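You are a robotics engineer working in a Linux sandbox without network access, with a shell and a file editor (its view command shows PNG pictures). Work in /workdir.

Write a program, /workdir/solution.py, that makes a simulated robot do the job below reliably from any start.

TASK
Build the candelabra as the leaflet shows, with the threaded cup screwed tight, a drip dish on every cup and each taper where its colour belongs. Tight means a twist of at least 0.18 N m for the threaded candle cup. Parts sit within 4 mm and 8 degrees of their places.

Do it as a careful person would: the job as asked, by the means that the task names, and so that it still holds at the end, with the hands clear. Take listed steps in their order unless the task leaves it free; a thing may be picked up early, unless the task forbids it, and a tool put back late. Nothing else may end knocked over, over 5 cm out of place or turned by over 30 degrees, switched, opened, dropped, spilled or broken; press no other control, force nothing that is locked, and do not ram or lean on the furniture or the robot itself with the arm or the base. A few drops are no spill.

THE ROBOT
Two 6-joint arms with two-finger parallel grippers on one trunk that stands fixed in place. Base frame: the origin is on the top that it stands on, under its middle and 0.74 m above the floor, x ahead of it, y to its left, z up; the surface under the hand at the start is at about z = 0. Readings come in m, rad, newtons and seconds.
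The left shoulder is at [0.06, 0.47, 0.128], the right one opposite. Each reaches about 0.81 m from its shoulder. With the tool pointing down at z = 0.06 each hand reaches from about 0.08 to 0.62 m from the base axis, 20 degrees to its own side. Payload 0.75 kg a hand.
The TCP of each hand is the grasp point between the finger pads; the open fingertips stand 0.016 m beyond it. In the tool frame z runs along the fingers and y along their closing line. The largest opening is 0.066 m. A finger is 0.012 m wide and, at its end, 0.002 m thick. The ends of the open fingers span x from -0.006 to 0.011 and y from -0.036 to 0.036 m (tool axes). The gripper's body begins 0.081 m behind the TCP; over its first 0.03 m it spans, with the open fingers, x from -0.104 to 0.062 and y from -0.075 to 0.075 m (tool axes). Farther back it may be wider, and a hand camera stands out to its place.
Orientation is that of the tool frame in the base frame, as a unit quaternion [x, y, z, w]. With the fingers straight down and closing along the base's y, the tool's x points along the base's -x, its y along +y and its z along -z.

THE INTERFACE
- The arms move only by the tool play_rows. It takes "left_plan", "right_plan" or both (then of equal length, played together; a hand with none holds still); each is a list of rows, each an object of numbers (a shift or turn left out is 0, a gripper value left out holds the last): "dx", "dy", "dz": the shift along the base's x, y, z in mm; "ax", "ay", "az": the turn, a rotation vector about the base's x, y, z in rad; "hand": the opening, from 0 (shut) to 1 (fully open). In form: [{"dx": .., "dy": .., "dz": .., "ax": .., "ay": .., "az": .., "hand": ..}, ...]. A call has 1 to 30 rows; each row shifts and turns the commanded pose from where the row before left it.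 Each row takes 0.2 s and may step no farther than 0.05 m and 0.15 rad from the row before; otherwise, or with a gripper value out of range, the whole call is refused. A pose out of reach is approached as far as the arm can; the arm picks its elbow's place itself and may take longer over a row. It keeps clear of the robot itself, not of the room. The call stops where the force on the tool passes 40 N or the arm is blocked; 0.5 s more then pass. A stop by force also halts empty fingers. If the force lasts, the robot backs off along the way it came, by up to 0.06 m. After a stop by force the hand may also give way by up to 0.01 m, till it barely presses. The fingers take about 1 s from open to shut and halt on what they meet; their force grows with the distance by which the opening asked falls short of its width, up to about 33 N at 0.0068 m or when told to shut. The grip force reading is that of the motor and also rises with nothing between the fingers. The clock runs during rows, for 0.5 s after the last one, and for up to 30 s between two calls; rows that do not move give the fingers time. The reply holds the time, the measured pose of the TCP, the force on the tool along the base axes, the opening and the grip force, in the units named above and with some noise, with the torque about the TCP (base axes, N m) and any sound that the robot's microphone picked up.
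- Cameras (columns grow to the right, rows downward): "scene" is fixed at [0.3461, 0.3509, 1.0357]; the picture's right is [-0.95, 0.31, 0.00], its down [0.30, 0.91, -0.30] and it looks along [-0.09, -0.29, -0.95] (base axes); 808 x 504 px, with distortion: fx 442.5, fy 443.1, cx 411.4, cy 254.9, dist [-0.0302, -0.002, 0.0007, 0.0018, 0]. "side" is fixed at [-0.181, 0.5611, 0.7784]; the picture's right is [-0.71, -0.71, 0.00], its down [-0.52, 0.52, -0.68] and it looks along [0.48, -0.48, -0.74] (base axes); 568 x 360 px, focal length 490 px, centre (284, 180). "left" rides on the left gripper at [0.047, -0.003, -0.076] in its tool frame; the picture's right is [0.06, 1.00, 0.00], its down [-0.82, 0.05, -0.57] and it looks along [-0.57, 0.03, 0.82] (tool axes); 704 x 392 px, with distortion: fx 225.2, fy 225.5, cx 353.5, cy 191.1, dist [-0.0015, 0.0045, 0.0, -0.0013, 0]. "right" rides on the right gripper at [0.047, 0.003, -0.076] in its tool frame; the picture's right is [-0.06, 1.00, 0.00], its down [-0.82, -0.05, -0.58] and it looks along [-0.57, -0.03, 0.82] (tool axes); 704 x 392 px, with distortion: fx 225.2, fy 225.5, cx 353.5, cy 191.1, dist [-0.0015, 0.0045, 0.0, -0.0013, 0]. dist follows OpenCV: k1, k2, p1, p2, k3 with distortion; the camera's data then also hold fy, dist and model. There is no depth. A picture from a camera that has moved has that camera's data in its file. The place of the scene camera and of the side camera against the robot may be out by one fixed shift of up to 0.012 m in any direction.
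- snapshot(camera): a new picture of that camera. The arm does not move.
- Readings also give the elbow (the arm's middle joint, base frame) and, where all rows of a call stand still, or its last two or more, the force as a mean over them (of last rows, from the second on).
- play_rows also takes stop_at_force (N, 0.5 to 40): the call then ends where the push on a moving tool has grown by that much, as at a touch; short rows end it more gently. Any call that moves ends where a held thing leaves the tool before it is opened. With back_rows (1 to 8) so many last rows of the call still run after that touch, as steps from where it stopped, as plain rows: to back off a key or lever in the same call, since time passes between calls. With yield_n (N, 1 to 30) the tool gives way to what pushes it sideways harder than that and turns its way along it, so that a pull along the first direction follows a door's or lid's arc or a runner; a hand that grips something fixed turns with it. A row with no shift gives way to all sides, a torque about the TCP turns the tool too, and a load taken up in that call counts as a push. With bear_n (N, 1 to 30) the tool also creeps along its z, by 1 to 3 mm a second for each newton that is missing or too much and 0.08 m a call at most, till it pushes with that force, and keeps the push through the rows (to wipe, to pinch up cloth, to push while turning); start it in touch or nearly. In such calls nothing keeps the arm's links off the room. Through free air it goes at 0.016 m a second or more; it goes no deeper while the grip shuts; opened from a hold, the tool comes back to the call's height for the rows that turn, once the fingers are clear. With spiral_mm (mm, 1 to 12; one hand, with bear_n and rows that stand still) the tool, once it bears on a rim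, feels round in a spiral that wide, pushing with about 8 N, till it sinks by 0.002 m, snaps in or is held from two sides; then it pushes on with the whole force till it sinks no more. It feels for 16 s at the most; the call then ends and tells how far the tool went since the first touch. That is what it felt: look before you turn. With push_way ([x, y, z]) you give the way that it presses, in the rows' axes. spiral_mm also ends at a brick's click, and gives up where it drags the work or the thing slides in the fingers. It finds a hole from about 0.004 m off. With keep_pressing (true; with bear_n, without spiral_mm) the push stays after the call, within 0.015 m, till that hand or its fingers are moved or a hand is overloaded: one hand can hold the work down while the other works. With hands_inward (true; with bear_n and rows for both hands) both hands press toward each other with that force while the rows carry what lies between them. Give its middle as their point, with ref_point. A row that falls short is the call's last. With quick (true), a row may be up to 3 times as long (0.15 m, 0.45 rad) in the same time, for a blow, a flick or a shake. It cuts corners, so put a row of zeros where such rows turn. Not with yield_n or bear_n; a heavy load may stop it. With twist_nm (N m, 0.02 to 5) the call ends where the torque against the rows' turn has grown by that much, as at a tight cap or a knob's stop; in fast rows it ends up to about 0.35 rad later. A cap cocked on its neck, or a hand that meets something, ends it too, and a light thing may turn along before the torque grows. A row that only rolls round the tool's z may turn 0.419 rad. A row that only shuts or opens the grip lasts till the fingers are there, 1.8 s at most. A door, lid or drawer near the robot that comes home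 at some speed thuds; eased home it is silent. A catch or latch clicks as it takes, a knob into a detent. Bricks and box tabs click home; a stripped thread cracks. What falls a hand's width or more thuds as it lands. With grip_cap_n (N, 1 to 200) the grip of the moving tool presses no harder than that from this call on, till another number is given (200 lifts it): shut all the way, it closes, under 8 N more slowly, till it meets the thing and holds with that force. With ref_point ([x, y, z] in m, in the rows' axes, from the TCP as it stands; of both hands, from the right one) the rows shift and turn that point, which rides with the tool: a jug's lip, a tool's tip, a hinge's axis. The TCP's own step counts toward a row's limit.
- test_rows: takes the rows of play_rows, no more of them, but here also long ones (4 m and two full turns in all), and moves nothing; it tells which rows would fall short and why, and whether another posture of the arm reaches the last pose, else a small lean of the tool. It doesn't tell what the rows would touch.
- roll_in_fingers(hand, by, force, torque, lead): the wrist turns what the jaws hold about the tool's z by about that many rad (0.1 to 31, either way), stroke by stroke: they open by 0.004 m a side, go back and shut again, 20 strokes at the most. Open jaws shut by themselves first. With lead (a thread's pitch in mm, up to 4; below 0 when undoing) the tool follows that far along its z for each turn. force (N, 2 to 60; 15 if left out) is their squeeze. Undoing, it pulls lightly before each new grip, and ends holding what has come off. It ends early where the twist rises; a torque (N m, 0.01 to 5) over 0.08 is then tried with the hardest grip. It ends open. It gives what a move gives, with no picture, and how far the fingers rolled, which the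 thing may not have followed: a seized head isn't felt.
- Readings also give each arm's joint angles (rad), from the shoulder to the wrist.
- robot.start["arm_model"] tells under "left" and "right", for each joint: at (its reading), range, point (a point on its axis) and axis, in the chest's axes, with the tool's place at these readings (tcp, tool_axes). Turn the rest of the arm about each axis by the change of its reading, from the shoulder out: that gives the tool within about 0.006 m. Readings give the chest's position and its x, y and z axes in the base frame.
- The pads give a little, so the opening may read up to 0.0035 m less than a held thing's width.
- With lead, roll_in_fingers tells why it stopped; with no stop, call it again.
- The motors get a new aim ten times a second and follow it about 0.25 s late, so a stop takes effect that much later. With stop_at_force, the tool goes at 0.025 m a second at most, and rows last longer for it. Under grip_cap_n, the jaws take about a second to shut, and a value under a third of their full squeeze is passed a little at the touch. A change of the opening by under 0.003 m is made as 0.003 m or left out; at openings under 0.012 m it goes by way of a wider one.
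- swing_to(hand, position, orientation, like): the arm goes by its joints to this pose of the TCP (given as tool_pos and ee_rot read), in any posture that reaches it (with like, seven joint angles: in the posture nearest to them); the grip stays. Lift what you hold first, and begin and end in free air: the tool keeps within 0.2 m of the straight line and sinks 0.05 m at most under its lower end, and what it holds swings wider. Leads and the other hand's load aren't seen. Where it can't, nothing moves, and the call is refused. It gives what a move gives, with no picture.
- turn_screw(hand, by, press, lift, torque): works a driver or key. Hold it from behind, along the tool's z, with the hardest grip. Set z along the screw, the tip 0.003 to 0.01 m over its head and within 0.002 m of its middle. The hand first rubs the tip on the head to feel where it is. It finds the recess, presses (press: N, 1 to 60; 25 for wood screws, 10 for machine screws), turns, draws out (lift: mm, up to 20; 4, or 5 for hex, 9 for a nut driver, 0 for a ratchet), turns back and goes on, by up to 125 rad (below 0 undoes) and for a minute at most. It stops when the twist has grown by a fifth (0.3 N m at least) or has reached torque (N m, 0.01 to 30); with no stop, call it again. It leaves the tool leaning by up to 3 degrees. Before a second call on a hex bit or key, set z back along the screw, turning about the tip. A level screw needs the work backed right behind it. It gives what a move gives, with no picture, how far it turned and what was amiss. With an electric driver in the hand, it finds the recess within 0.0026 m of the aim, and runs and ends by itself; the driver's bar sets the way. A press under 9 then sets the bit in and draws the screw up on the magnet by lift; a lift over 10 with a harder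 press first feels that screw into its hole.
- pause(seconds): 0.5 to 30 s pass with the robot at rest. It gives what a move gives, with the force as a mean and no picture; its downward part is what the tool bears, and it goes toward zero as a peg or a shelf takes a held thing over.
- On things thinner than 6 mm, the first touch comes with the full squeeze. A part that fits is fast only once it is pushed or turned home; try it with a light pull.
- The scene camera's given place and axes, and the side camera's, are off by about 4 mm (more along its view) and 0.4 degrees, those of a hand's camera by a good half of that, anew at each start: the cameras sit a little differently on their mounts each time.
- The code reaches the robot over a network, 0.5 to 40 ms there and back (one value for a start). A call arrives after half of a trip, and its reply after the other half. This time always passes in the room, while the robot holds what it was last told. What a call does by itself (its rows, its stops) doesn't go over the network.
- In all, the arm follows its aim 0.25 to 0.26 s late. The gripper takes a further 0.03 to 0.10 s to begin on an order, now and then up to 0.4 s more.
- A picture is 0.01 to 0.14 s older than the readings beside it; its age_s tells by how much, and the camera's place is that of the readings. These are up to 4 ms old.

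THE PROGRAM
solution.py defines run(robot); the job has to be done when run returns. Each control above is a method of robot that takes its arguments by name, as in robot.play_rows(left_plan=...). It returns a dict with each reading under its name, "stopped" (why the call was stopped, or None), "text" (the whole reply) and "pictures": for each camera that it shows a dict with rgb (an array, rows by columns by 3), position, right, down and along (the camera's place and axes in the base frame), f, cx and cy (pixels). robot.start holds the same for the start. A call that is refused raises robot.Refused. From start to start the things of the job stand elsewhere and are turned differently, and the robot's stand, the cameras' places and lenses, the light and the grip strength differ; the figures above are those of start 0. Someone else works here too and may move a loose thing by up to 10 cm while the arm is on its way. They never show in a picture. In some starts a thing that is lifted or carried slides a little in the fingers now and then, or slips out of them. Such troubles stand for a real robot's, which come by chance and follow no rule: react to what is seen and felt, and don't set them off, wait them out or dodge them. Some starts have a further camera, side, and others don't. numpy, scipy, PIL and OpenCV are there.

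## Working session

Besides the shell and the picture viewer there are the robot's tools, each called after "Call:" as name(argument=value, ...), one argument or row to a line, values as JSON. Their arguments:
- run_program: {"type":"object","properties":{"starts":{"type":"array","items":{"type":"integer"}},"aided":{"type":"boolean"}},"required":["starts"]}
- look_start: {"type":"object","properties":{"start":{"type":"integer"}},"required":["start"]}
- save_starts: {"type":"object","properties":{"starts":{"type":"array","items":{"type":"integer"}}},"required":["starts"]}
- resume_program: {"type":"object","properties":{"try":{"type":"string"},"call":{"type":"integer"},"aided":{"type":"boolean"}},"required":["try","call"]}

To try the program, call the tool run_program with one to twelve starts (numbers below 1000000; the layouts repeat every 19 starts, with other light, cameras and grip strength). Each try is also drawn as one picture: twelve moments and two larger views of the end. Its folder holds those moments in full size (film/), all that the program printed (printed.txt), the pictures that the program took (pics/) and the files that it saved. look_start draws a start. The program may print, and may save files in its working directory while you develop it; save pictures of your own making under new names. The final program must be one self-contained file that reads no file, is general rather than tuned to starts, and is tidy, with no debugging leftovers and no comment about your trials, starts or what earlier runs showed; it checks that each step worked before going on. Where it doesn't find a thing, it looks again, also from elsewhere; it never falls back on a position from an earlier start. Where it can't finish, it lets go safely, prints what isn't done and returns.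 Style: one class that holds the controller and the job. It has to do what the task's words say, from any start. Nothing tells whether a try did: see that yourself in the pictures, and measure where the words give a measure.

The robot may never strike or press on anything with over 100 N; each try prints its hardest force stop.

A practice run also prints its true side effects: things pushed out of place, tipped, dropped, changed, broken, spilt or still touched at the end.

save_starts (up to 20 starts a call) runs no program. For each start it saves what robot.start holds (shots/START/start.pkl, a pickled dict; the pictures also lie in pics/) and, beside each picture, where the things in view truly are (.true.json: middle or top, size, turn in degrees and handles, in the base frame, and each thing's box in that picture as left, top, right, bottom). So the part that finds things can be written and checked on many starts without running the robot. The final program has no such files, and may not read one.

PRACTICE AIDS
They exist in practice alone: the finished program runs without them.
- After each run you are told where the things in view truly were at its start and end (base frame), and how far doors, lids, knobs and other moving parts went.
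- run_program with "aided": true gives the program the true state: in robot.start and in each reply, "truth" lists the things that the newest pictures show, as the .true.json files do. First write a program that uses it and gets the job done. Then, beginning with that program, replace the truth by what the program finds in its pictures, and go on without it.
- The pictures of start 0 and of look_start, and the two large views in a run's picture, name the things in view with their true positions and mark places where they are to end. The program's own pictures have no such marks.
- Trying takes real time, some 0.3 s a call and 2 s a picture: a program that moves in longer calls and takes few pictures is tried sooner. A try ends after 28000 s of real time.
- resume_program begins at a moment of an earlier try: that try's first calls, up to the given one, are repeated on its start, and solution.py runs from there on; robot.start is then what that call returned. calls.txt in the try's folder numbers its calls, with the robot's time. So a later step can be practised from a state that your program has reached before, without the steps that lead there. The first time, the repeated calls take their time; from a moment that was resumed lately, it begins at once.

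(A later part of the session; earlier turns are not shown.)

```bash
cd /workdir && cat src/p6.py
```

```text
    def leaflet_steps(self):
        """What goes where, in the leaflet's order; `entry` is how far above its seat a part meets its holder."""
        def step(kind, holder, place, entry, play, colour=None):
            lift = entry + (34 if holder is self.post and kind != "cup" else 20)
            return Record(kind=kind, colour=colour, holder=holder, place=place, entry=entry * MM, lift=lift * MM,
                          play=play * MM, short={"cup": 8, "taper": 9}.get(kind, 4.5) * MM, part=None)

        long_arm, short_arm, cup = (self.named(kind)[0] for kind in ("long arm", "short arm", "cup"))
        steps = [step("long arm", self.post, np.eye(4), 68, 1.2),
                 step("bead", self.post, shift(0, 0, 18 * MM), 50, 1.0),
                 step("short arm", self.post, shift(0, 0, 42 * MM) @ turn(0, 0, np.pi / 2), 26, 1.2),
                 step("collar", self.post, shift(0, 0, 60 * MM), 8, 1.0),
                 step("cup", self.post, shift(0, 0, 70 * MM), 12, 0.6)]
        cups = [(long_arm, 110, "blue"), (long_arm, -110, "blue"), (short_arm, 80, "pink"), (short_arm, -80, "pink"),
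                (cup, 0, "cream")]
        steps += [step("dish", holder, shift(x * MM, 0, 20 * MM), 26, 0.65) for holder, x, _ in cups]
        return steps + [step("taper", holder, shift(x * MM, 0, 24 * MM), 22, 0.45, colour) for holder, x, colour in cups]

    def next_move(self, steps, layout, used):
        """Of the steps that the leaflet lets be next, the hardest one that can be done, and the best route for it."""
        def best_route(step, stops):
            seat = layout[id(step.holder)][1] @ step.place
            parts = [part for part in self.named(step.kind, step.colour) if id(part) in layout and id(part) not in used]
            return min((self.route(part, seat, step.lift, layout, stops) for part in parts), key=self.cost_of, default=None)

        steps = [step for step in steps if step.kind == steps[0].kind][:1 if steps[0].kind == "dish" else None]
        for stops in range(3):
            moves = [(step, route) for step in steps for route in [best_route(step, stops)] if route]
            if moves:
                step, route = max(moves, key=lambda move: self.cost_of(move[1]))
                if stops < 2 and self.cost_of(route) > 8 + 6 * stops:
                    route = min(route, best_route(step, stops + 1), key=self.cost_of)
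                return step, route
        return steps[0], None

    def steps_left(self):
        return [step for step in self.steps if step.part is None]

    def built_ids(self):
        return {id(thing) for thing in self.things if self.is_built(thing)}

    def rehearse(self, layout, limit):
        """The cost of all steps that are left, gone through in the mind; infinite if one can't be done."""
        layout, used, cost = dict(layout), self.built_ids(), 0
        steps = [step for step in self.steps_left() if step.kind != "cup" or id(self.named("cup")[0]) not in used]
        while steps:
            step, route = self.next_move(steps, layout, used)
            if route is None:
                return np.inf
            used.add(id(route[-1].part))
            around = self.obstacles({key: entry for key, entry in layout.items() if key not in used})
            room = around.query(moved(route[-1].target, shape_of(step.kind).cloud), distance_upper_bound=0.1)[0].min()
            cost += self.cost_of(route) + 30 * np.exp(-room / (8 * MM))
            if cost >= limit or room < 10 * MM:
                return np.inf
            layout[id(route[-1].part)] = step.kind, route[-1].target
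            steps = [other for other in steps if other is not step]
        return cost

    # Finding things.

    @staticmethod
    def lookout(hand, inward, radius, height):
        """A pose with the fingers down, `inward` degrees round from straight ahead of the shoulder."""
        way = -np.sign(hand.shoulder[1]) * inward * DEGREE
        return shift(*hand.shoulder[:2], height) @ turn(0, 0, way) @ shift(radius, 0, 0) @ pointing(0)

    def stand_aside(self, hand):
        aside = self.lookout(hand, -30, 0.19, 0.28)
        if np.linalg.norm((self.pose_of(hand) - aside)[:3, 3]) > 0.05:
            self.travel(hand, aside)

    def take_turn(self, hand):
        """Clears the other hand out of the way."""
        self.stand_aside(self.other(hand))

    def viewpoints(self, hand, point, distance):
        """Poses from which the hand's camera sees a point well, with the fingertips `distance` short of it."""
        obstacles, options = self.obstacles(self.layout()), []
        for azimuth in range(0, 360, 20):
            for tilt in (10, 27, 45):
                tool = shift(*point) @ turn(0, 0, azimuth * DEGREE) @ pointing(tilt * DEGREE) @ shift(0, 0, -FINGERTIP - distance)
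                cost = strain(hand, self.postures_for(hand, tool)) + ((tilt - 27) / 25) ** 2
                if cost < np.inf and clearance(obstacles, placed(tool, hand_spheres(66)), 0.03) > 0.02:
                    options.append((cost, tool))
        return [tool for _, tool in sorted(options, key=lambda option: option[0])]

    def calibrate_camera(self, hand, view):
        """Finds where a hand's camera sits from the fingertips that it shows."""
        tips = [self.new_body(finger.kind + "tip", hand, finger.local, colour="dark") for finger in hand.fingers]
        for _ in range(3):
            for tip in tips:
                self.confirm(view, tip, {None: screen(shape_of(tip.kind), np.eye(4))})

    def scan(self, camera, least=0.62):
        """Takes a picture, and searches it for what is missing."""
        view, leaflet = self.view_of(camera), self.named("leaflet")[0]
        self.study(view)
        fit = view.fits.get(id(leaflet))
        if fit is not None and not fit.good:
            local, leaflet.local = leaflet.local, None
            self.claim(view, least)
            leaflet.local = local if leaflet.local is None else leaflet.local
        else:
            self.claim(view, least)
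        return view

    def survey(self):
        """Looks the table over with all cameras."""
        for hand in self.hands:
            self.stand_aside(hand)
        for camera in self.fixed_cameras:
            self.scan(camera)
        for hand in self.hands:
            for inward in (20, 70):
                self.travel(hand, self.lookout(hand, inward, 0.22, 0.27))
                self.calibrate_camera(hand, self.scan(hand.camera))
            self.stand_aside(hand)

    def lacking(self):
        return [thing for thing in self.missing() if thing.kind not in ("leaflet", "rack")]

    def cameras_over(self, places):
        """Brings each free hand's camera over each of the places."""
        for place in places:
            for hand in self.hands:
                height = max(place[2], self.top - 0.06 if self.foot.local is None else 0.04)
                for tool in self.viewpoints(hand, [*place[:2], height], 0.12)[:1] if self.part_in(hand) is None else ():
                    self.take_turn(hand)
                    if self.tried(lambda: self.travel(hand, tool)):
                        yield hand.camera

    def cameras_for_search(self):
        """Brings one camera after the other into place: near where a thing was last seen, then all over the table."""
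        places = [thing.last_seen for thing in self.lacking() if thing.last_seen is not None]
        for hand in self.hands:
            if any(np.linalg.norm(self.pose_of(hand)[:2, 3] - place[:2]) < 0.15 for place in places):
                yield hand.camera
        if self.foot.local is not None:
            yield from self.cameras_over(places)
        for hand in self.hands:
            self.stand_aside(hand)
        yield from self.fixed_cameras
        yield from self.cameras_over(places + [(x, y, 0) for x in (0.2, 0.45) for y in (-0.3, 0, 0.3)])

    def search(self):
        """Looks for the parts that are missing till all are found, the second time round in any attitude."""
        for least in (0.62, 0.52):
            for camera in self.cameras_for_search() if self.lacking() else ():
                self.scan(camera, least)
                if not self.lacking():
                    return
            for thing in self.lacking():
                thing.fallen = True

    def find_post_turn(self):
        """Looks at the square post from close by with both hands to learn how it is turned."""
        for hand in self.hands:
            for tool in self.viewpoints(hand, moved(self.pose_of(self.post), [0, 0, 0.075]), 0.04)[:1]:
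                self.take_turn(hand)
                self.travel(hand, tool)
                view = self.look(hand, self.foot)
                if not self.post_turn_known():
                    self.fit_post_turn(view)
        if not self.post_turn_known():
            raise RuntimeError("the post can't be seen")
        self.arranged = False

    def fit_post_turn(self, view):
        """Tries all turns of the post, judged by the long arm once that is on it."""
        witness = self.steps[0].part or self.post
        screens = [faces for key, faces in self.screens(view).items() if key not in (id(witness), id(self.post))]
        pose, jacobian = self.seen_from(view.camera, self.foot)
        prior = carry(88 * MM * pose[:3, 2]) @ jacobian
        prior = prior @ self.covariance @ prior.T + both(pose) @ np.diag(spread(0.3, 0.3, 0, 5) ** 2) @ both(pose).T
        fits = [align(view, colour_map(view, "brass"), shape_of(witness.kind),
                      pose @ shift(0, 0, 88 * MM) @ turn(0, 0, yaw * DEGREE), prior, screens) for yaw in range(0, 180, 9)]
        best = max(filter(None, fits), key=lambda fit: fit.support, default=None)
        if best:
            yaw = np.arctan2(*(inverse(pose) @ best.pose)[1::-1, 0])
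            self.attach(self.post, self.foot, self.pose_of(self.foot) @ shift(0, 0, 88 * MM) @ turn(0, 0, yaw), spread(0, spin=5))
            self.confirm(view, witness)

    # The job.

    def arrange(self):
        """Chooses how the arms go on the square post; moves the foot if the job can't be done where it stands."""
        layout, foot, built = self.layout(), self.pose_of(self.foot), self.built_ids()
        around = self.obstacles({key: entry for key, entry in layout.items() if key not in built})
        offsets = [np.zeros(3)] + [radius * way for radius in (0.04, 0.08, 0.13) for way in ring(1, 0, 12)]
        offsets.sort(key=lambda offset: np.linalg.norm(offset) + 0.6 * np.linalg.norm((foot[:3, 3] + offset)[:2] - BEST_STAND))
        for offset in [np.zeros(3)] + [offset for offset in offsets if offset.any()]:
            stand, leg = shift(*offset) @ foot, None
            there = {key: (kind, shift(*offset) @ pose if key in built else pose) for key, (kind, pose) in layout.items()}
            if offset.any():
                swept = [moved(pose, shape_of(kind).cloud[::5]) + share * offset for share in (0.3, 0.6, 1)
                         for key, (kind, pose) in layout.items() if key in built]
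                if around.query(np.vstack(swept), distance_upper_bound=0.1)[0].min() < 15 * MM:
                    continue
                leg = self.shifting(offset, layout)
            screwing = self.site("cup", stand @ shift(0, 0, 158 * MM), grasps_of("cup", "screw"), self.steps[4].lift, around)
            if offset.any() and leg is None or screwing.bounds.min() > 3:
                continue
            best, chosen = np.inf, None
            for quarter in (0,) if self.steps[0].part else (0, 1):
                post = there[id(self.post)][1] @ turn(0, 0, quarter * np.pi / 2)
                cost = self.rehearse({**there, id(self.post): ("post", post)}, best)
                self.note("arrange", offset, quarter, cost, screwing.bounds.min())
                if cost < best:
                    best, chosen = cost, quarter
            if chosen is not None:
                self.post.local = self.post.local @ turn(0, 0, chosen * np.pi / 2)
                if leg:
                    self.drag_foot(leg, offset)
                break
        self.arranged = True

    def shifting(self, offset, layout):
        """The best way to slide the foot by an offset without turning it."""
        foot, obstacles = self.pose_of(self.foot), self.obstacles(layout, without=self.foot)
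        around = self.obstacles({key: entry for key, entry in layout.items() if key not in self.built_ids()})
        source = self.site("foot", foot, grasps_of("foot", "carry"), HOVER, obstacles)

        def best(side, index):
            take = source.best(side, index)[1]
            tools = np.array([shift(*share * offset + [0, 0, z]) @ take for share, z in ((0.5, 0), (1, 0), (1, HOVER))])
            room = min(clearance(around, placed(tool, hand_spheres(66))) for tool in tools)
            return strain(self.hands[side], self.postures_for(self.hands[side], tools)).sum() if room > 8 * MM else np.inf, tools[1]

        return self.transfer(self.foot, source, Record(bounds=0, best=best))

    def drag_foot(self, leg, offset):
        """Slides the foot over the table, since it is too heavy to lift."""
        hand = leg.hand
        self.grip(leg, leg.grasp.force)
        start = self.pose_of(hand)
        try:
            self.glide(hand, shift(*offset + [0, 0, 3 * MM]) @ start, step=5 * MM, touching=True)
        finally:
            self.follow(hand, [hand.angles], touching=True)
            rest = shift(*(self.pose_of(hand) - start)[:2, 3], 0) @ leg.source
            self.let_go(hand)
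            self.attach(self.foot, None, rest, spread(5, 0.2, 0.2))
            self.loosen(self.post, spread(0, spin=30))
        self.rise(hand, HOVER)
        self.look(hand, self.foot)

    def grip(self, leg, force):
        """Steers the open fingers round a part and shuts them."""
        hand, part = leg.hand, leg.part
        self.attempt, held, part.step = leg.take, inverse(leg.take) @ leg.source, None
        self.take_turn(hand)
        self.travel(hand, shift(0, 0, HOVER) @ leg.take, leg.grasp.opening)
        self.loosen(part, self.doubt_about(part, 1))
        for height in (20 * MM, 0):
            self.look(hand, part)
            if np.linalg.norm((self.pose_of(part) - leg.source)[:3, 3]) > 12 * MM:
                raise RuntimeError(f"the {part.kind} has moved")
            self.reach(hand, shift(0, 0, height) @ self.pose_of(part) @ inverse(held), (3 if height else 1.8) * MM)
        self.set_opening(hand, 0, force)
        hand.grasp = Record(**{**vars(leg.grasp), "pose": inverse(held)})
        self.note("grip", part.kind, hand.gap * 1000)
        if not self.holds(hand):
            self.let_go(hand)
            self.loosen(part, self.doubt_about(part, 5))
            raise RuntimeError(f"the fingers missed the {part.kind}")

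    def pick(self, leg):
        """Takes a part and lifts it."""
        hand, part = leg.hand, leg.part
        self.grip(leg, leg.grasp.force)
        held = inverse(self.pose_of(hand)) @ self.pose_of(part)
        held[1, 3] -= moved(held @ hand.grasp.pose @ inverse(leg.grasp.pose), leg.grasp.point)[1]
        self.attach(part, hand, self.pose_of(hand) @ held, spread(1.2, 1.2, 1.5, 1.5) * [1, 0.3, 1, 1, 1.3, 1])
        obstacles, cloud = self.obstacles(self.layout()), moved(self.pose_of(part), shape_of(part.kind).cloud[::3])
        self.rise(hand, max(np.linspace(HOVER, 20 * MM, 5),
                            key=lambda z: min(obstacles.query(cloud + [0, 0, z], distance_upper_bound=0.02)[0].min(), 0.012)))
        self.look(hand, part)

    def let_go(self, hand):
        opening, hand.grasp = hand.grasp.opening - 4, None
        self.set_opening(hand, opening)

    def tool_for(self, hand, pose):
        """The tool's pose at which the held part has the given one."""
        return pose @ inverse(self.pose_of(self.part_in(hand))) @ self.pose_of(hand)

    def set_down(self, hand, target):
        """Sets the held part down on the table."""
        part, self.attempt = self.part_in(hand), target @ hand.grasp.pose
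        self.travel(hand, self.tool_for(hand, shift(0, 0, HOVER) @ target))
        self.loosen(part, self.doubt_about(part, 0.7))
        self.look(hand, part)
        self.glide(hand, self.tool_for(hand, shift(0, 0, 10 * MM) @ target))
        self.lower(hand, shift(*(self.pose_of(part) - target)[:2, 3], -2 * MM) @ target, HOVER)
        rest = shift(*(self.pose_of(part) - target)[:2, 3], 0) @ target
        self.let_go(hand)
        self.attach(part, None, rest, self.resting_spread(part, rest, 3, 3))
        part.fallen = True
        if 0.5 < rest[2, 2] < 0.98:
            self.lose(part)
        self.rise(hand, HOVER)
        if part.local is not None:
            self.look(hand, part)

    def get_rid_of(self, hand):
        """Takes what a hand was left holding to its seat by another way, or else to a free spot on the table."""
        part, step, obstacles = self.part_in(hand), self.part_in(hand).step, self.obstacles(self.layout())

        def target_for(pose, lift, most):
            cost, tool = self.site(part.kind, pose, [hand.grasp], lift, obstacles).best(int(hand is self.hands[1]), 0)
            return tool @ inverse(hand.grasp.pose) if cost < most else None

        hand.grasp.pose[:3, :3] = (inverse(self.pose_of(part)) @ self.pose_of(hand))[:3, :3]
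        self.take_turn(hand)
        if step and self.arranged and self.post_turn_known():
            target = target_for(self.pose_of(step.holder) @ step.place, step.lift, 9)
            if target is not None:
                return self.seat(hand, step, inverse(self.pose_of(step.holder)) @ target)
        for tilt in (0, *RESTS.get(part.kind, ())):
            for stand in self.stands(part.kind, tilt, obstacles):
                target = target_for(stand, HOVER, 12)
                if target is not None:
                    return self.set_down(hand, target)
        raise RuntimeError(f"there is no room to set the {part.kind} down")

    def seat(self, hand, step, place):
        """Brings the held part to its place on the step's holder and lets go of it there."""
        part, holder = self.part_in(hand), step.holder
        part.step = step

        def seat(height, aside=(0, 0)):
            return self.pose_of(holder) @ shift(*aside, height) @ place

        self.attempt = seat(0) @ hand.grasp.pose
        self.travel(hand, self.tool_for(hand, seat(step.lift)))
        self.loosen(part, self.doubt_about(part, 0.7))
        self.loosen(self.foot, spread(1.5))
        self.look(hand, part, holder)
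        self.glide(hand, self.tool_for(hand, seat(step.entry + 10 * MM)), step=4 * MM)
        for attempt in range(14):
            aside = step.play * np.sqrt(attempt) * np.array([np.cos(2.4 * attempt), np.sin(2.4 * attempt)])
            self.line_up(hand, step, lambda height: seat(step.entry + height, aside))
            left = self.lower(hand, seat(0), step.entry - 7 * MM)
            self.note("lowered", attempt, difference(seat(0), self.pose_of(part)))
            self.loosen(part, self.doubt_about(part, 0.4))
            self.loosen(self.foot, spread(0.5))
            self.look(hand, part, holder)
            self.note("looked", attempt, difference(seat(0), self.pose_of(part)))
            if left < step.short:
                break
            self.play(hand, [shift(0, 0, z) @ hand.command for z in np.linspace(0, step.entry + 10 * MM - left, 6)[1:]])
            self.loosen(self.foot, spread(0.5))
        else:
            raise RuntimeError(f"the {part.kind} doesn't go into its place")
        if part.kind == "cup":
            self.attach(part, holder, seat(5.5 * MM), spread(0.3, 1, 0.5))
            self.set_opening(hand, 0, HARDEST_GRIP)
            return self.tighten(hand, step)
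        self.let_go(hand)
        self.attach(part, holder, seat(0), spread(0.6, 0.6, 1.5, 2 * (part.kind in BRANCHES)))
        return self.leave(hand, step, part)

    def leave(self, hand, step, part):
        """Draws the hand away from a part that it has put in place."""
        self.loosen(self.foot, spread(1.5))
        self.loosen(self.post, spread(0, spin=1.5))
        step.part = part
        self.rise(hand, HOVER)
        self.verify(hand, step)
        self.note("left", difference(self.pose_of(step.holder) @ step.place, self.pose_of(part))[:3] * 1000)

    def verify(self, hand, step, from_here=True):
        """Makes sure by eye that a part sits in its place; if it doesn't, its step is to be done again."""
        part = step.part
        for attempt in range(not from_here, 4):
            if attempt:
                tools = self.viewpoints(hand, moved(self.pose_of(part), shape_of(part.kind).middle), 0.07)
                if tools:
                    self.travel(hand, tools[5 * (attempt - 1) % len(tools)])
                self.loosen(part, spread(0.6, 0.6, 1.5))
            fit = self.look(hand, part).fits.get(id(part))
            if fit is not None and fit.good:
                return
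        step.part = None
        self.lose(part, fallen=True)
        raise RuntimeError(f"the {part.kind} doesn't sit in its place")

    def line_up(self, hand, step, over_entry):
        """Steers the held part by eye till it hangs just over the place where it meets its holder."""
        part = self.part_in(hand)

        def miss():
            return difference(over_entry(3.5 * MM), self.pose_of(part))

        def lined_up():
            return np.hypot(*miss()[:2]) < step.play and abs(miss()[2]) < 2 * MM

        for _ in range(10):
            self.look(hand, part, step.holder)
            error = miss()
            self.note("line", error)
            if np.hypot(*error[3:5]) > 10 * DEGREE:
                raise RuntimeError(f"the {part.kind} has turned in the fingers")
            if np.hypot(*error[3:5]) > 2.5 * DEGREE or np.hypot(*error[:2]) > 5 * MM or (
                    abs(error[5]) > 2 * DEGREE and part.kind in BRANCHES):
                self.glide(hand, self.tool_for(hand, over_entry(10 * MM)), step=4 * MM)
            elif lined_up():
                return
            for _ in range(5):
                self.trim(hand, 0.7 * miss()[:3])
                self.note("   trim", miss())
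                if lined_up():
                    break
        raise RuntimeError(f"the {part.kind} can't be lined up")

    def tighten(self, hand, step):
        """Screws the gripped cup down in quick strokes till it is snug, and then slowly till it is tight."""
        cup, snug, turned, slow_strokes = self.named("cup")[0], False, 0.0, 0
        for stroke in range(20):
            start = hand.angles[5]
            if snug:
                self.roll(hand, 0.7, 0.025, twist_nm=max(TIGHT_TORQUE - 0.025 * slow_strokes, 0.22))
            else:
                self.roll(hand, min(2.3 - start, 3.8), 0.13, THREAD_LEAD, twist_nm=SNUG_TORQUE)
            if not self.holds(hand):
                hand.grasp = None  # fingers that opened beside the cup would push the candelabra over
                raise RuntimeError("the cup slipped out of the fingers")
            turned, slow_strokes, stop = turned + hand.angles[5] - start, slow_strokes + snug, hand.stop
            tight, snug = snug and "torque" in stop, "torque" in stop
            height = (inverse(self.pose_of(step.holder) @ step.place) @ self.pose_of(cup))[2, 3]
            self.note("stroke", stroke, snug, tight, turned, height * 1000, hand.gap * 1000)
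            if tight and height > 3 * MM and turned < 15:  # cocked on the thread
                tight = snug = False
                self.roll(hand, max(-2.7 - hand.angles[5], -3.8), 0.13, THREAD_LEAD)
            self.set_opening(hand, 42)
            if tight:
                hand.grasp = None
                return self.leave(hand, step, cup)
            if stop:
                self.fix_command(hand)
            self.regrip(hand, cup, min(hand.angles[5] - 0.2, 1.5) if snug else -1.7)
        self.let_go(hand)
        raise RuntimeError("the cup doesn't get tight")

    def regrip(self, hand, cup, roll):
        """Rolls the open fingers back to a reading of the last joint, and shuts them on the cup again."""
        def miss():
            return moved(self.pose_of(cup), grasp.pose[:3, 3]) - self.pose_of(hand)[:3, 3]

        grasp, hand.grasp = hand.grasp, None
        self.roll(hand, roll - hand.angles[5])
        self.loosen(cup, spread(0.1, 1))
        self.loosen(self.foot, spread(1))
        self.look(hand, cup)
        for _ in range(5):
            self.note("centre", miss() * 1000)
            if np.abs(miss()).max() < 1.7 * MM or np.abs(miss()).max() > 15 * MM:
                break
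            self.play(hand, [shift(*np.clip(0.8 * miss(), -3 * MM, 3 * MM)) @ hand.command] * 2)
        if np.abs(miss()).max() > 3.5 * MM:
            raise RuntimeError("the fingers aren't round the cup")
        self.set_opening(hand, 0, HARDEST_GRIP)
        hand.grasp = grasp
        if not self.holds(hand):
            self.let_go(hand)
            raise RuntimeError("the fingers missed the cup")

    def resume_screwing(self, step):
        """Takes hold of the cup that stands on its thread, and tightens it."""
        cup = self.named("cup")[0]
        site = self.site("cup", self.pose_of(cup), grasps_of("cup", "screw"), 20 * MM, self.obstacles(self.layout(), cup))
        leg = self.transfer(cup, site, site)
        if leg is None:
            raise RuntimeError("no hand reaches the cup")
        self.grip(leg, HARDEST_GRIP)
        cup.step = step
        self.tighten(leg.hand, step)

    def note(self, *values):
        pass

    def recover(self):
        """Gets the hands up after something went wrong, and high if it isn't known where the foot stands."""
        for hand in self.hands:
            height = max(hand.free_height, (self.top + 0.04) * (self.foot.local is None)) - self.pose_of(hand)[2, 3]
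            if height > 10 * MM:
                self.rise(hand, height)

    def advance(self):
        """Does a step, or the next thing on the way to it."""
        self.attempt = None
        self.recover()
        self.search()
        for hand in self.hands:
            if self.part_in(hand):
                return self.get_rid_of(hand)
        if self.foot.local is None:
            raise RuntimeError("the foot isn't found")
        if not self.post_turn_known():
            return self.find_post_turn()
        if self.steps_left() and not self.arranged:
            return self.arrange()
        if not self.steps_left():
            return self.inspect()
        if self.steps_left()[0].kind == "cup" and self.is_built(self.named("cup")[0]):
            return self.resume_screwing(self.steps_left()[0])
        step, route = self.next_move(self.steps_left(), self.layout(), self.built_ids())
        if route is None:
            doubtful = [part for part in self.named(step.kind) if part.local is not None and not part.seen_closely]
            for part in doubtful:
                self.lose(part)
            self.arranged = bool(doubtful)
            raise RuntimeError(f"no {step.kind} can be brought to its place")
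        leg, place = route[0], inverse(self.pose_of(step.holder)) @ route[0].target
        self.note("leg", step.kind, leg.hand.name, len(route), leg.cost, np.degrees(np.arccos(-leg.take[2, 2])))
        self.pick(leg)
        return self.seat(leg.hand, step, place) if leg.seating else self.set_down(leg.hand, leg.target)

    def tried(self, action):
        """Does something; tells whether it went well, and keeps away in future from a pose at which it didn't."""
        try:
            action()
            return True
        except (RuntimeError, self.robot.Refused) as trouble:
            print(f"Trouble: {trouble}.")
            self.note("TROUBLE", trouble)
            self.setbacks += [] if self.attempt is None else [self.attempt]
            return False

    def work(self):
        """Goes on till the job is done, or till many tries in a row have brought it no further."""
        tries, fewest = 0, len(self.steps_left())
        while not self.done and tries < 16:
            self.tried(self.advance)
            tries, fewest = (0, len(self.steps_left())) if len(self.steps_left()) < fewest else (tries + 1, fewest)

    def withdraw(self):
        self.recover()
        for hand in self.hands:
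            self.stand_aside(hand)

    def inspect(self):
        """Checks with the hands clear that the tapers, which hold all else in, still stand in their cups."""
        self.withdraw()
        view = self.scan(self.fixed_cameras[0])
        for step in self.steps:
            fit = view.fits.get(id(step.part))
            if step.kind == "taper" and not (fit and fit.good):
                hand = min(self.hands, key=lambda each: np.linalg.norm(each.shoulder - self.pose_of(step.part)[:3, 3]))
                self.take_turn(hand)
                self.verify(hand, step, from_here=False)
        self.withdraw()
        self.done = True

    def give_up(self):
        """Sets down what the hands hold, takes them away and tells what isn't done."""
        for hand in self.hands * 3:
            self.tried(self.recover)
            if self.part_in(hand):
                self.part_in(hand).step = None
                self.tried(lambda: self.get_rid_of(hand))
        self.tried(self.withdraw)
        left = [f"{step.colour or ''} {step.kind}".strip() for step in self.steps_left()]
        print("Not done: " + (", ".join(left) or "the last check") + ".")

    def build(self):
        self.tried(self.survey)
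        self.work()
        if self.done:
            print("The candelabra is built.")
        else:
            self.give_up()


def run(robot):
    CandelabraBuilder(robot).build()
```

```bash
cd /workdir && cat src/p4.py
```

```text
class CandelabraBuilder:
    """Controls the robot and builds the candelabra."""

    def __init__(self, robot):
        self.robot = robot
        self.state, self.covariance = np.zeros(0), np.zeros((0, 0))
        self.hands = [self.new_hand(name) for name in ("left", "right")]
        self.fixed_cameras = [self.new_body(name, local=camera_pose(picture), spreads=spread(8, 8, 0.5, 0.5))
                              for name, picture in robot.start["pictures"].items() if name in ("scene", "side")]
        self.things = [self.new_body(kind, colour=colour) for kind, colour in THINGS]
        self.fixtures = [self.new_body("trunk", local=np.eye(4)),
                         *(self.new_body("plinth", local=shift(*hand.shoulder[:2], 0)) for hand in self.hands)]
        self.foot = self.named("foot")[0]
        self.post = self.new_body("post", self.foot, shift(0, 0, 88 * MM), spread(0, spin=30), "brass")
        self.things.append(self.post)
        self.steps = self.leaflet_steps()
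        self.mirages, self.setbacks, self.attempt, self.arranged, self.done = [], [], None, False, False
        self.top = 0.17  # the height that the hands keep while it isn't known where the candelabra stands

    # What is known: the poses of hands, cameras and things, in one filter.

    def new_states(self, spreads):
        index = slice(len(self.state), len(self.state) + len(spreads))
        self.state = np.pad(self.state, (0, len(spreads)))
        self.covariance = np.pad(self.covariance, (0, len(spreads)))
        self.covariance[index, index] = np.diag(spreads ** 2)
        return index

    def new_body(self, kind, parent=None, local=None, spreads=np.zeros(6), colour=None):
        """A camera or thing at a pose in its parent's frame; without a pose it is yet to be found."""
        return Record(index=self.new_states(spreads), kind=kind, parent=parent, local=local, colour=colour,
                      last_seen=None, fallen=False, seen_closely=False, step=None)

    def new_hand(self, name):
        start = self.robot.start
        shoulder = np.add(start["chest position"], start["arm_model"][name]["point"][1])
        hand = Record(index=self.new_states(ARM_SPREAD), kind="hand", name=name, parent=None, shoulder=shoulder,
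                      senses=np.array([-1, 1, 1, -1, 1, -1]) if name == "left" else np.ones(6), angles=None,
                      backlash=np.zeros(6), headings=np.zeros(6), bias=np.zeros(6), stop="", grasp=None,
                      free_height=0.0)
        self.state[hand.index][BACKLASH] = 0.002
        hand.fingers = [self.new_body(kind, hand) for kind in ("first finger", "second finger")]
        self.read(hand, start)
        hand.command = hand.reading
        mount = inverse(arm_chain(shoulder, hand.angles)[0]) @ camera_pose(start["pictures"][name])
        hand.camera = self.new_body(name, hand, mount, spread(4, 4, 0.2, 0.2))
        return hand

    def named(self, kind, colour=None):
        return [thing for thing in self.things if thing.kind == kind and colour in (None, thing.colour)]

    @staticmethod
    def lineage(body):
        """The body and all that it rests on."""
        bodies = [body]
        while bodies[-1].parent is not None:
            bodies.append(bodies[-1].parent)
        return bodies

    def is_built(self, thing):
        return any(body is self.foot for body in self.lineage(thing))

    def known(self):
        return [thing for thing in self.things
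                if all(body.kind == "hand" or body.local is not None for body in self.lineage(thing))]

    @staticmethod
    def joint_errors(hand, angles):
        """The matrix that gives the errors of the joints from the first states of an arm."""
        sag = np.eye(6)[:, 1:5] * gravity_load(*arm_chain(hand.shoulder, angles))
        return np.hstack([np.eye(6), sag, -np.diag(hand.backlash), np.eye(6)])

    def true_chain(self, hand):
        errors = self.state[hand.index]
        angles = hand.angles + hand.joint_errors @ errors[:BASE.start]
        tool, points, axes = arm_chain(hand.shoulder + errors[BASE], angles)
        return tool @ shift(*errors[TOOL]), points, axes

    def pose_of(self, body):
        if body is None:
            return np.eye(4)
        if body.kind == "hand":
            return self.true_chain(body)[0]
        return self.pose_of(body.parent) @ nudged(body.local, self.state[body.index])

    def jacobian_of(self, body):
        """How a body's pose changes with the state."""
        jacobian = np.zeros((6, len(self.state)))
        if body.kind == "hand":
            tool, points, axes = self.true_chain(body)
            jacobian[:, body.index] = np.hstack([arm_jacobian(tool, points, axes) @ body.joint_errors,
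                                                 np.eye(6)[:, :3], both(tool)[:, :3]])
            return jacobian
        parent = self.pose_of(body.parent)
        if body.parent is not None:
            jacobian = carry((self.pose_of(body) - parent)[:3, 3]) @ self.jacobian_of(body.parent)
        jacobian[:, body.index] += both(parent)
        return jacobian

    def seen_from(self, camera, body):
        """A body's pose in the frame of a camera, and how that changes with the state."""
        eye, pose = self.pose_of(camera), self.pose_of(body)
        jacobian = self.jacobian_of(body) - carry((pose - eye)[:3, 3]) @ self.jacobian_of(camera)
        return inverse(eye) @ pose, both(eye).T @ jacobian

    def attach(self, body, parent, pose, spreads):
        """Starts the estimate of a body anew, at a pose in the base frame."""
        body.parent, body.local = parent, inverse(self.pose_of(parent)) @ pose
        self.state[body.index] = self.covariance[body.index] = self.covariance[:, body.index] = 0
        self.loosen(body, spreads)

    def loosen(self, body, spreads):
        """Adds doubt about a body's pose; one that is held turns about the fingers."""
        root = np.diag(spreads)
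        if body.parent is not None and body.parent.kind == "hand":
            root = carry(body.local[:3, 3]) @ root
        self.covariance[body.index, body.index] += root @ root.T

    def absorb(self, camera, body, fit):
        """Corrects the state by a fitted pose, trusting it no further than the shape's model goes."""
        sight = fit.pose[:3, 3]
        floor = np.diag(spread(0.15, 0.15, 0.25, 0.25) ** 2) * (400 if body.kind in ("rack", "leaflet") else 1)
        floor[:3, :3] += 0.008 ** 2 * np.outer(sight, sight) + 0.0005 ** 2 * (sight @ sight) * np.eye(3)
        soften = np.linalg.inv(np.eye(6) + fit.weight @ floor)
        weight, pull, before = soften @ fit.weight, soften @ fit.pull, self.state
        for _ in range(3):
            pose, jacobian = self.seen_from(camera, body)
            shared = self.covariance @ jacobian.T
            gain = shared @ np.linalg.inv(np.eye(6) + weight @ jacobian @ shared)
            self.state = before + gain @ (pull + weight @ (difference(fit.pose, pose) + jacobian @ (self.state - before)))
        self.covariance = self.covariance - gain @ weight @ shared.T
        self.covariance = (self.covariance + self.covariance.T) / 2

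    # Looking.

    def view_of(self, camera):
        view = make_view(self.robot.snapshot(camera=camera.kind)["pictures"][camera.kind])
        view.camera, view.fits = camera, {}
        return view

    def screens(self, view):
        """What may hide something else from the view, by the id of each body."""
        to_camera = inverse(self.pose_of(view.camera))
        bodies = self.known() + (view.camera.parent.fingers if view.camera.parent else [])
        return {id(body): screen(shape_of(body.kind), to_camera @ self.pose_of(body)) for body in bodies}

    def confirm(self, view, body, screens=None, least=0.55):
        """Fits a known body to the view and, if enough of its outline is there, learns from it."""
        others = [faces for key, faces in (screens or self.screens(view)).items() if key != id(body)]
        pose, jacobian = self.seen_from(view.camera, body)
        fit = view.fits[id(body)] = align(view, colour_map(view, body.colour), shape_of(body.kind), pose,
                                          jacobian @ self.covariance @ jacobian.T, others)
        if fit is not None:
            fit.good = fit.agreement > least and fit.table < 0.35 and fit.colour > 0.15
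            if fit.good:
                self.absorb(view.camera, body, fit)
                body.seen_closely |= np.linalg.norm(pose[:3, 3]) < 0.22
        return fit is not None and fit.good

    def study(self, view, first=()):
        """Confirms the known things in a view, those given and the largest first."""
        to_camera = inverse(self.pose_of(view.camera))

        def apparent_size(thing):
            shape = shape_of(thing.kind)
            points = moved(to_camera @ self.pose_of(thing), shape.cloud[::10])
            return in_picture(view, points).mean() * min(shape.radius, 0.07) / np.linalg.norm(points.mean(axis=0))

        sizes = {id(thing): apparent_size(thing) for thing in self.known()}
        things = [thing for thing in self.known() if sizes[id(thing)] * view.focal[0] > 12
                  and (thing is not self.post or self.post_turn_known())]
        things.sort(key=lambda thing: (thing.kind in ("leaflet", "rack"), id(thing) not in map(id, first), -sizes[id(thing)]))
        for _ in range(2):
            screens = self.screens(view)
            things = [thing for thing in things if not self.confirm(view, thing, screens)]
        for thing in self.known():
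            if thing.kind in ("cup", "taper") and thing.parent is None and abs(self.pose_of(thing)[2, 2]) < 0.5:
                self.check_ends(view, thing)

    def check_ends(self, view, thing):
        """Turns the estimate of a lying thing end for end if the view clearly speaks for that."""
        fit, shape = view.fits.get(id(thing)), shape_of(thing.kind)
        if fit is None or fit.size < 40:
            return
        eye, flip = self.pose_of(view.camera), shift(*shape.middle) @ turn(np.pi, 0, 0) @ shift(*-shape.middle)
        spreads = self.resting_spread(thing, self.pose_of(thing), 3, 4)
        others = [faces for key, faces in self.screens(view).items() if key != id(thing)]
        rival = align(view, colour_map(view, thing.colour), shape, fit.pose @ flip,
                      both(eye).T @ np.diag(spreads ** 2) @ both(eye), others)
        if rival is not None and rival.support > fit.support + 0.08 and rival.agreement > 0.4:
            self.attach(thing, None, eye @ rival.pose, spreads)
            self.confirm(view, thing)

    def post_turn_known(self):
        return self.covariance[self.post.index, self.post.index][5, 5] < (10 * DEGREE) ** 2

    def fits_for(self, view, thing):
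        """What a view says about a thing and about all that is built on the same foot."""
        built = self.is_built(thing)
        return list(filter(None, (view.fits.get(id(other)) for other in self.known()
                                  if other is thing or built and self.is_built(other))))

    def shows(self, view, thing):
        return sum(fit.size * (fit.good - 0.3) for fit in self.fits_for(view, thing)) > 0

    def look(self, hand, *wanted):
        """Takes a picture with a hand's camera, which has to show the wanted things about where they should be."""
        view = self.view_of(hand.camera)
        roots = [self.foot if self.is_built(thing) else thing for thing in wanted]
        self.study(view, roots)
        for thing, root in zip(wanted, roots):
            if not self.fits_for(view, thing):
                raise RuntimeError(f"the {thing.kind} is out of sight")
            before = self.state.copy(), self.covariance.copy()
            for doubt in (3, 9):
                if not self.shows(view, thing):
                    self.loosen(root, self.doubt_about(root, doubt))
                    self.study(view, [root])
            if not self.shows(view, thing) and root.seen_closely and root is not self.foot:
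                self.state, self.covariance = before
                self.confirm(view, thing, least=0.35)  # glare may blot out much of an outline
            if not self.shows(view, thing) and root.parent is None:
                self.lose(root)
                raise RuntimeError(f"the {root.kind} isn't where it was")
        return view

    def doubt_about(self, thing, size):
        """How a thing may have moved unseen, by about `size` mm."""
        if thing.parent is not None and thing.parent.kind == "hand":
            return np.array([size * MM, 0.1 * size * MM, size * MM, 0.5 * size * DEGREE, 2 * size * DEGREE, 0.5 * size * DEGREE])
        return self.resting_spread(thing, self.pose_of(thing), size, size / 2) * np.r_[1, 1, [size / 9] * 3, 1]

    def missing(self):
        return [thing for thing in self.things if thing.local is None]

    def lose(self, thing, fallen=False):
        """Gives up the estimate of a thing's pose; if it was only ever seen from afar, that was a mirage."""
        thing.last_seen, thing.fallen = self.pose_of(thing)[:3, 3], thing.fallen or fallen
        if not thing.seen_closely:
            self.mirages.append((thing.kind, thing.last_seen))
        if thing is self.foot:
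            self.top = max(self.top, *(moved(self.pose_of(other), shape_of(other.kind).vertices)[:, 2].max()
                                       for other in self.known() if self.is_built(other)))
            self.loosen(self.post, spread(0, spin=30))
        thing.parent, thing.local, thing.seen_closely = None, None, False

    def claim(self, view, least):
        """Searches a view for all things that are missing; a camera far away isn't believed twice about a place."""
        for thing in self.missing():
            if self.claim_seated(view, thing):
                continue
            for score, fit, pose in self.detect(view, thing):
                mirage = any(kind == thing.kind and np.linalg.norm(place - pose[:3, 3]) < 0.02 for kind, place in self.mirages)
                if score > least and fit.agreement > 0.3 and not (mirage and fit.pose[2, 3] > 0.3):
                    self.attach(thing, None, pose, self.resting_spread(thing, pose, 60, 15))
                    self.absorb(view.camera, thing, fit)
                    break

    def claim_seated(self, view, thing):
        """Tells whether a view shows a missing part in the place to which it was last brought."""
        step = thing.step
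        if step is None or step.part is not None or self.foot.local is None or view.camera.parent is None:
            return False
        seat = self.pose_of(step.holder) @ step.place
        self.attach(thing, step.holder, seat, spread(0.7, 3 if thing.kind == "cup" else 0.7, 1.5, 2))
        if np.linalg.norm((seat - self.pose_of(view.camera))[:3, 3]) < 0.25 and self.confirm(view, thing, least=0.65):
            step.part = None if thing.kind == "cup" else thing
            return True
        thing.parent = thing.local = None
        return False

    def detect(self, view, thing):
        """Searches the whole table in the view for things of one kind; gives the poses, best first."""
        eye, shape = self.pose_of(view.camera), shape_of(thing.kind)
        screens, rack, found = self.screens(view), self.named("rack")[0], []
        for rests in rests_of(thing.kind, thing.fallen):
            in_rack = thing.kind == "taper" and rests[0][2, 2] > 0.9
            colours = colour_map(view, thing.colour) * (thing.kind == "leaflet" or over_table(view, eye))
            colours *= uncovered(view, [faces for key, faces in screens.items() if not (in_rack and key == id(rack))])
            for pose in likely_poses(view, inverse(eye), colours, thing.kind, rests, 10):
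                prior = both(eye).T @ np.diag(self.resting_spread(thing, pose, 4, 3) ** 2) @ both(eye)
                fit = align(view, colours, shape, inverse(eye) @ pose, prior, list(screens.values()))
                if fit is not None:
                    found.append((fit.score, fit, eye @ fit.pose))
        return sorted(found, key=lambda entry: -entry[0])

    @staticmethod
    def resting_spread(thing, pose, across, spin):
        """How well a thing on the table is known; round things that stand upright have no spin."""
        if thing.kind == "taper":
            return spread(across, 1, 1.5, spin * (pose[2, 2] < 0.9))
        if pose[2, 2] < 0.9:
            return spread(across, 1.5, 4, spin)
        return spread(across, 0.2, 0.2, spin * (thing.kind in (*BRANCHES, "rack", "leaflet")))

    def read(self, hand, reply):
        """Takes in a hand's readings."""
        hand.reading = shift(*reply[hand.name + "_tool_pos"])
        hand.reading[:3, :3] = Rotation.from_quat(reply[hand.name + "_ee_rot"]).as_matrix()
        hand.joints = np.array(reply[hand.name + "_joint angles"], float)
        angles = hand.joints[JOINT_READINGS] * hand.senses
        tool, points, axes = arm_chain(hand.shoulder, angles)
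        weights = np.array([12, 12, 12, 1.4, 1.4, 1.4])
        jacobian = arm_jacobian(tool, points, axes) * weights[:, None]
        angles += np.linalg.solve(jacobian.T @ jacobian + np.eye(6), jacobian.T @ (weights * difference(hand.reading, tool)))
        if hand.angles is not None:
            step = angles - hand.angles
            hand.backlash = np.clip(hand.backlash + step / 0.005, -1, 1)
            wander = np.arange(hand.index.start, hand.index.stop)[WANDER]
            kept = np.exp(-np.linalg.norm(step) / 0.5 - np.minimum(np.abs(step), 0.005) * 6)
            self.state[wander] *= kept
            self.covariance[wander] *= kept[:, None]
            self.covariance[:, wander] *= kept
            self.covariance[wander, wander] += (1 - kept ** 2) * ARM_SPREAD[WANDER] ** 2
        hand.angles, hand.joint_errors = angles, self.joint_errors(hand, angles)
        hand.gap = reply[hand.name + "_finger_gap"]
        for finger, side in zip(hand.fingers, (1, -1)):
            finger.local = shift(0, side * hand.gap / 2, 0)
```

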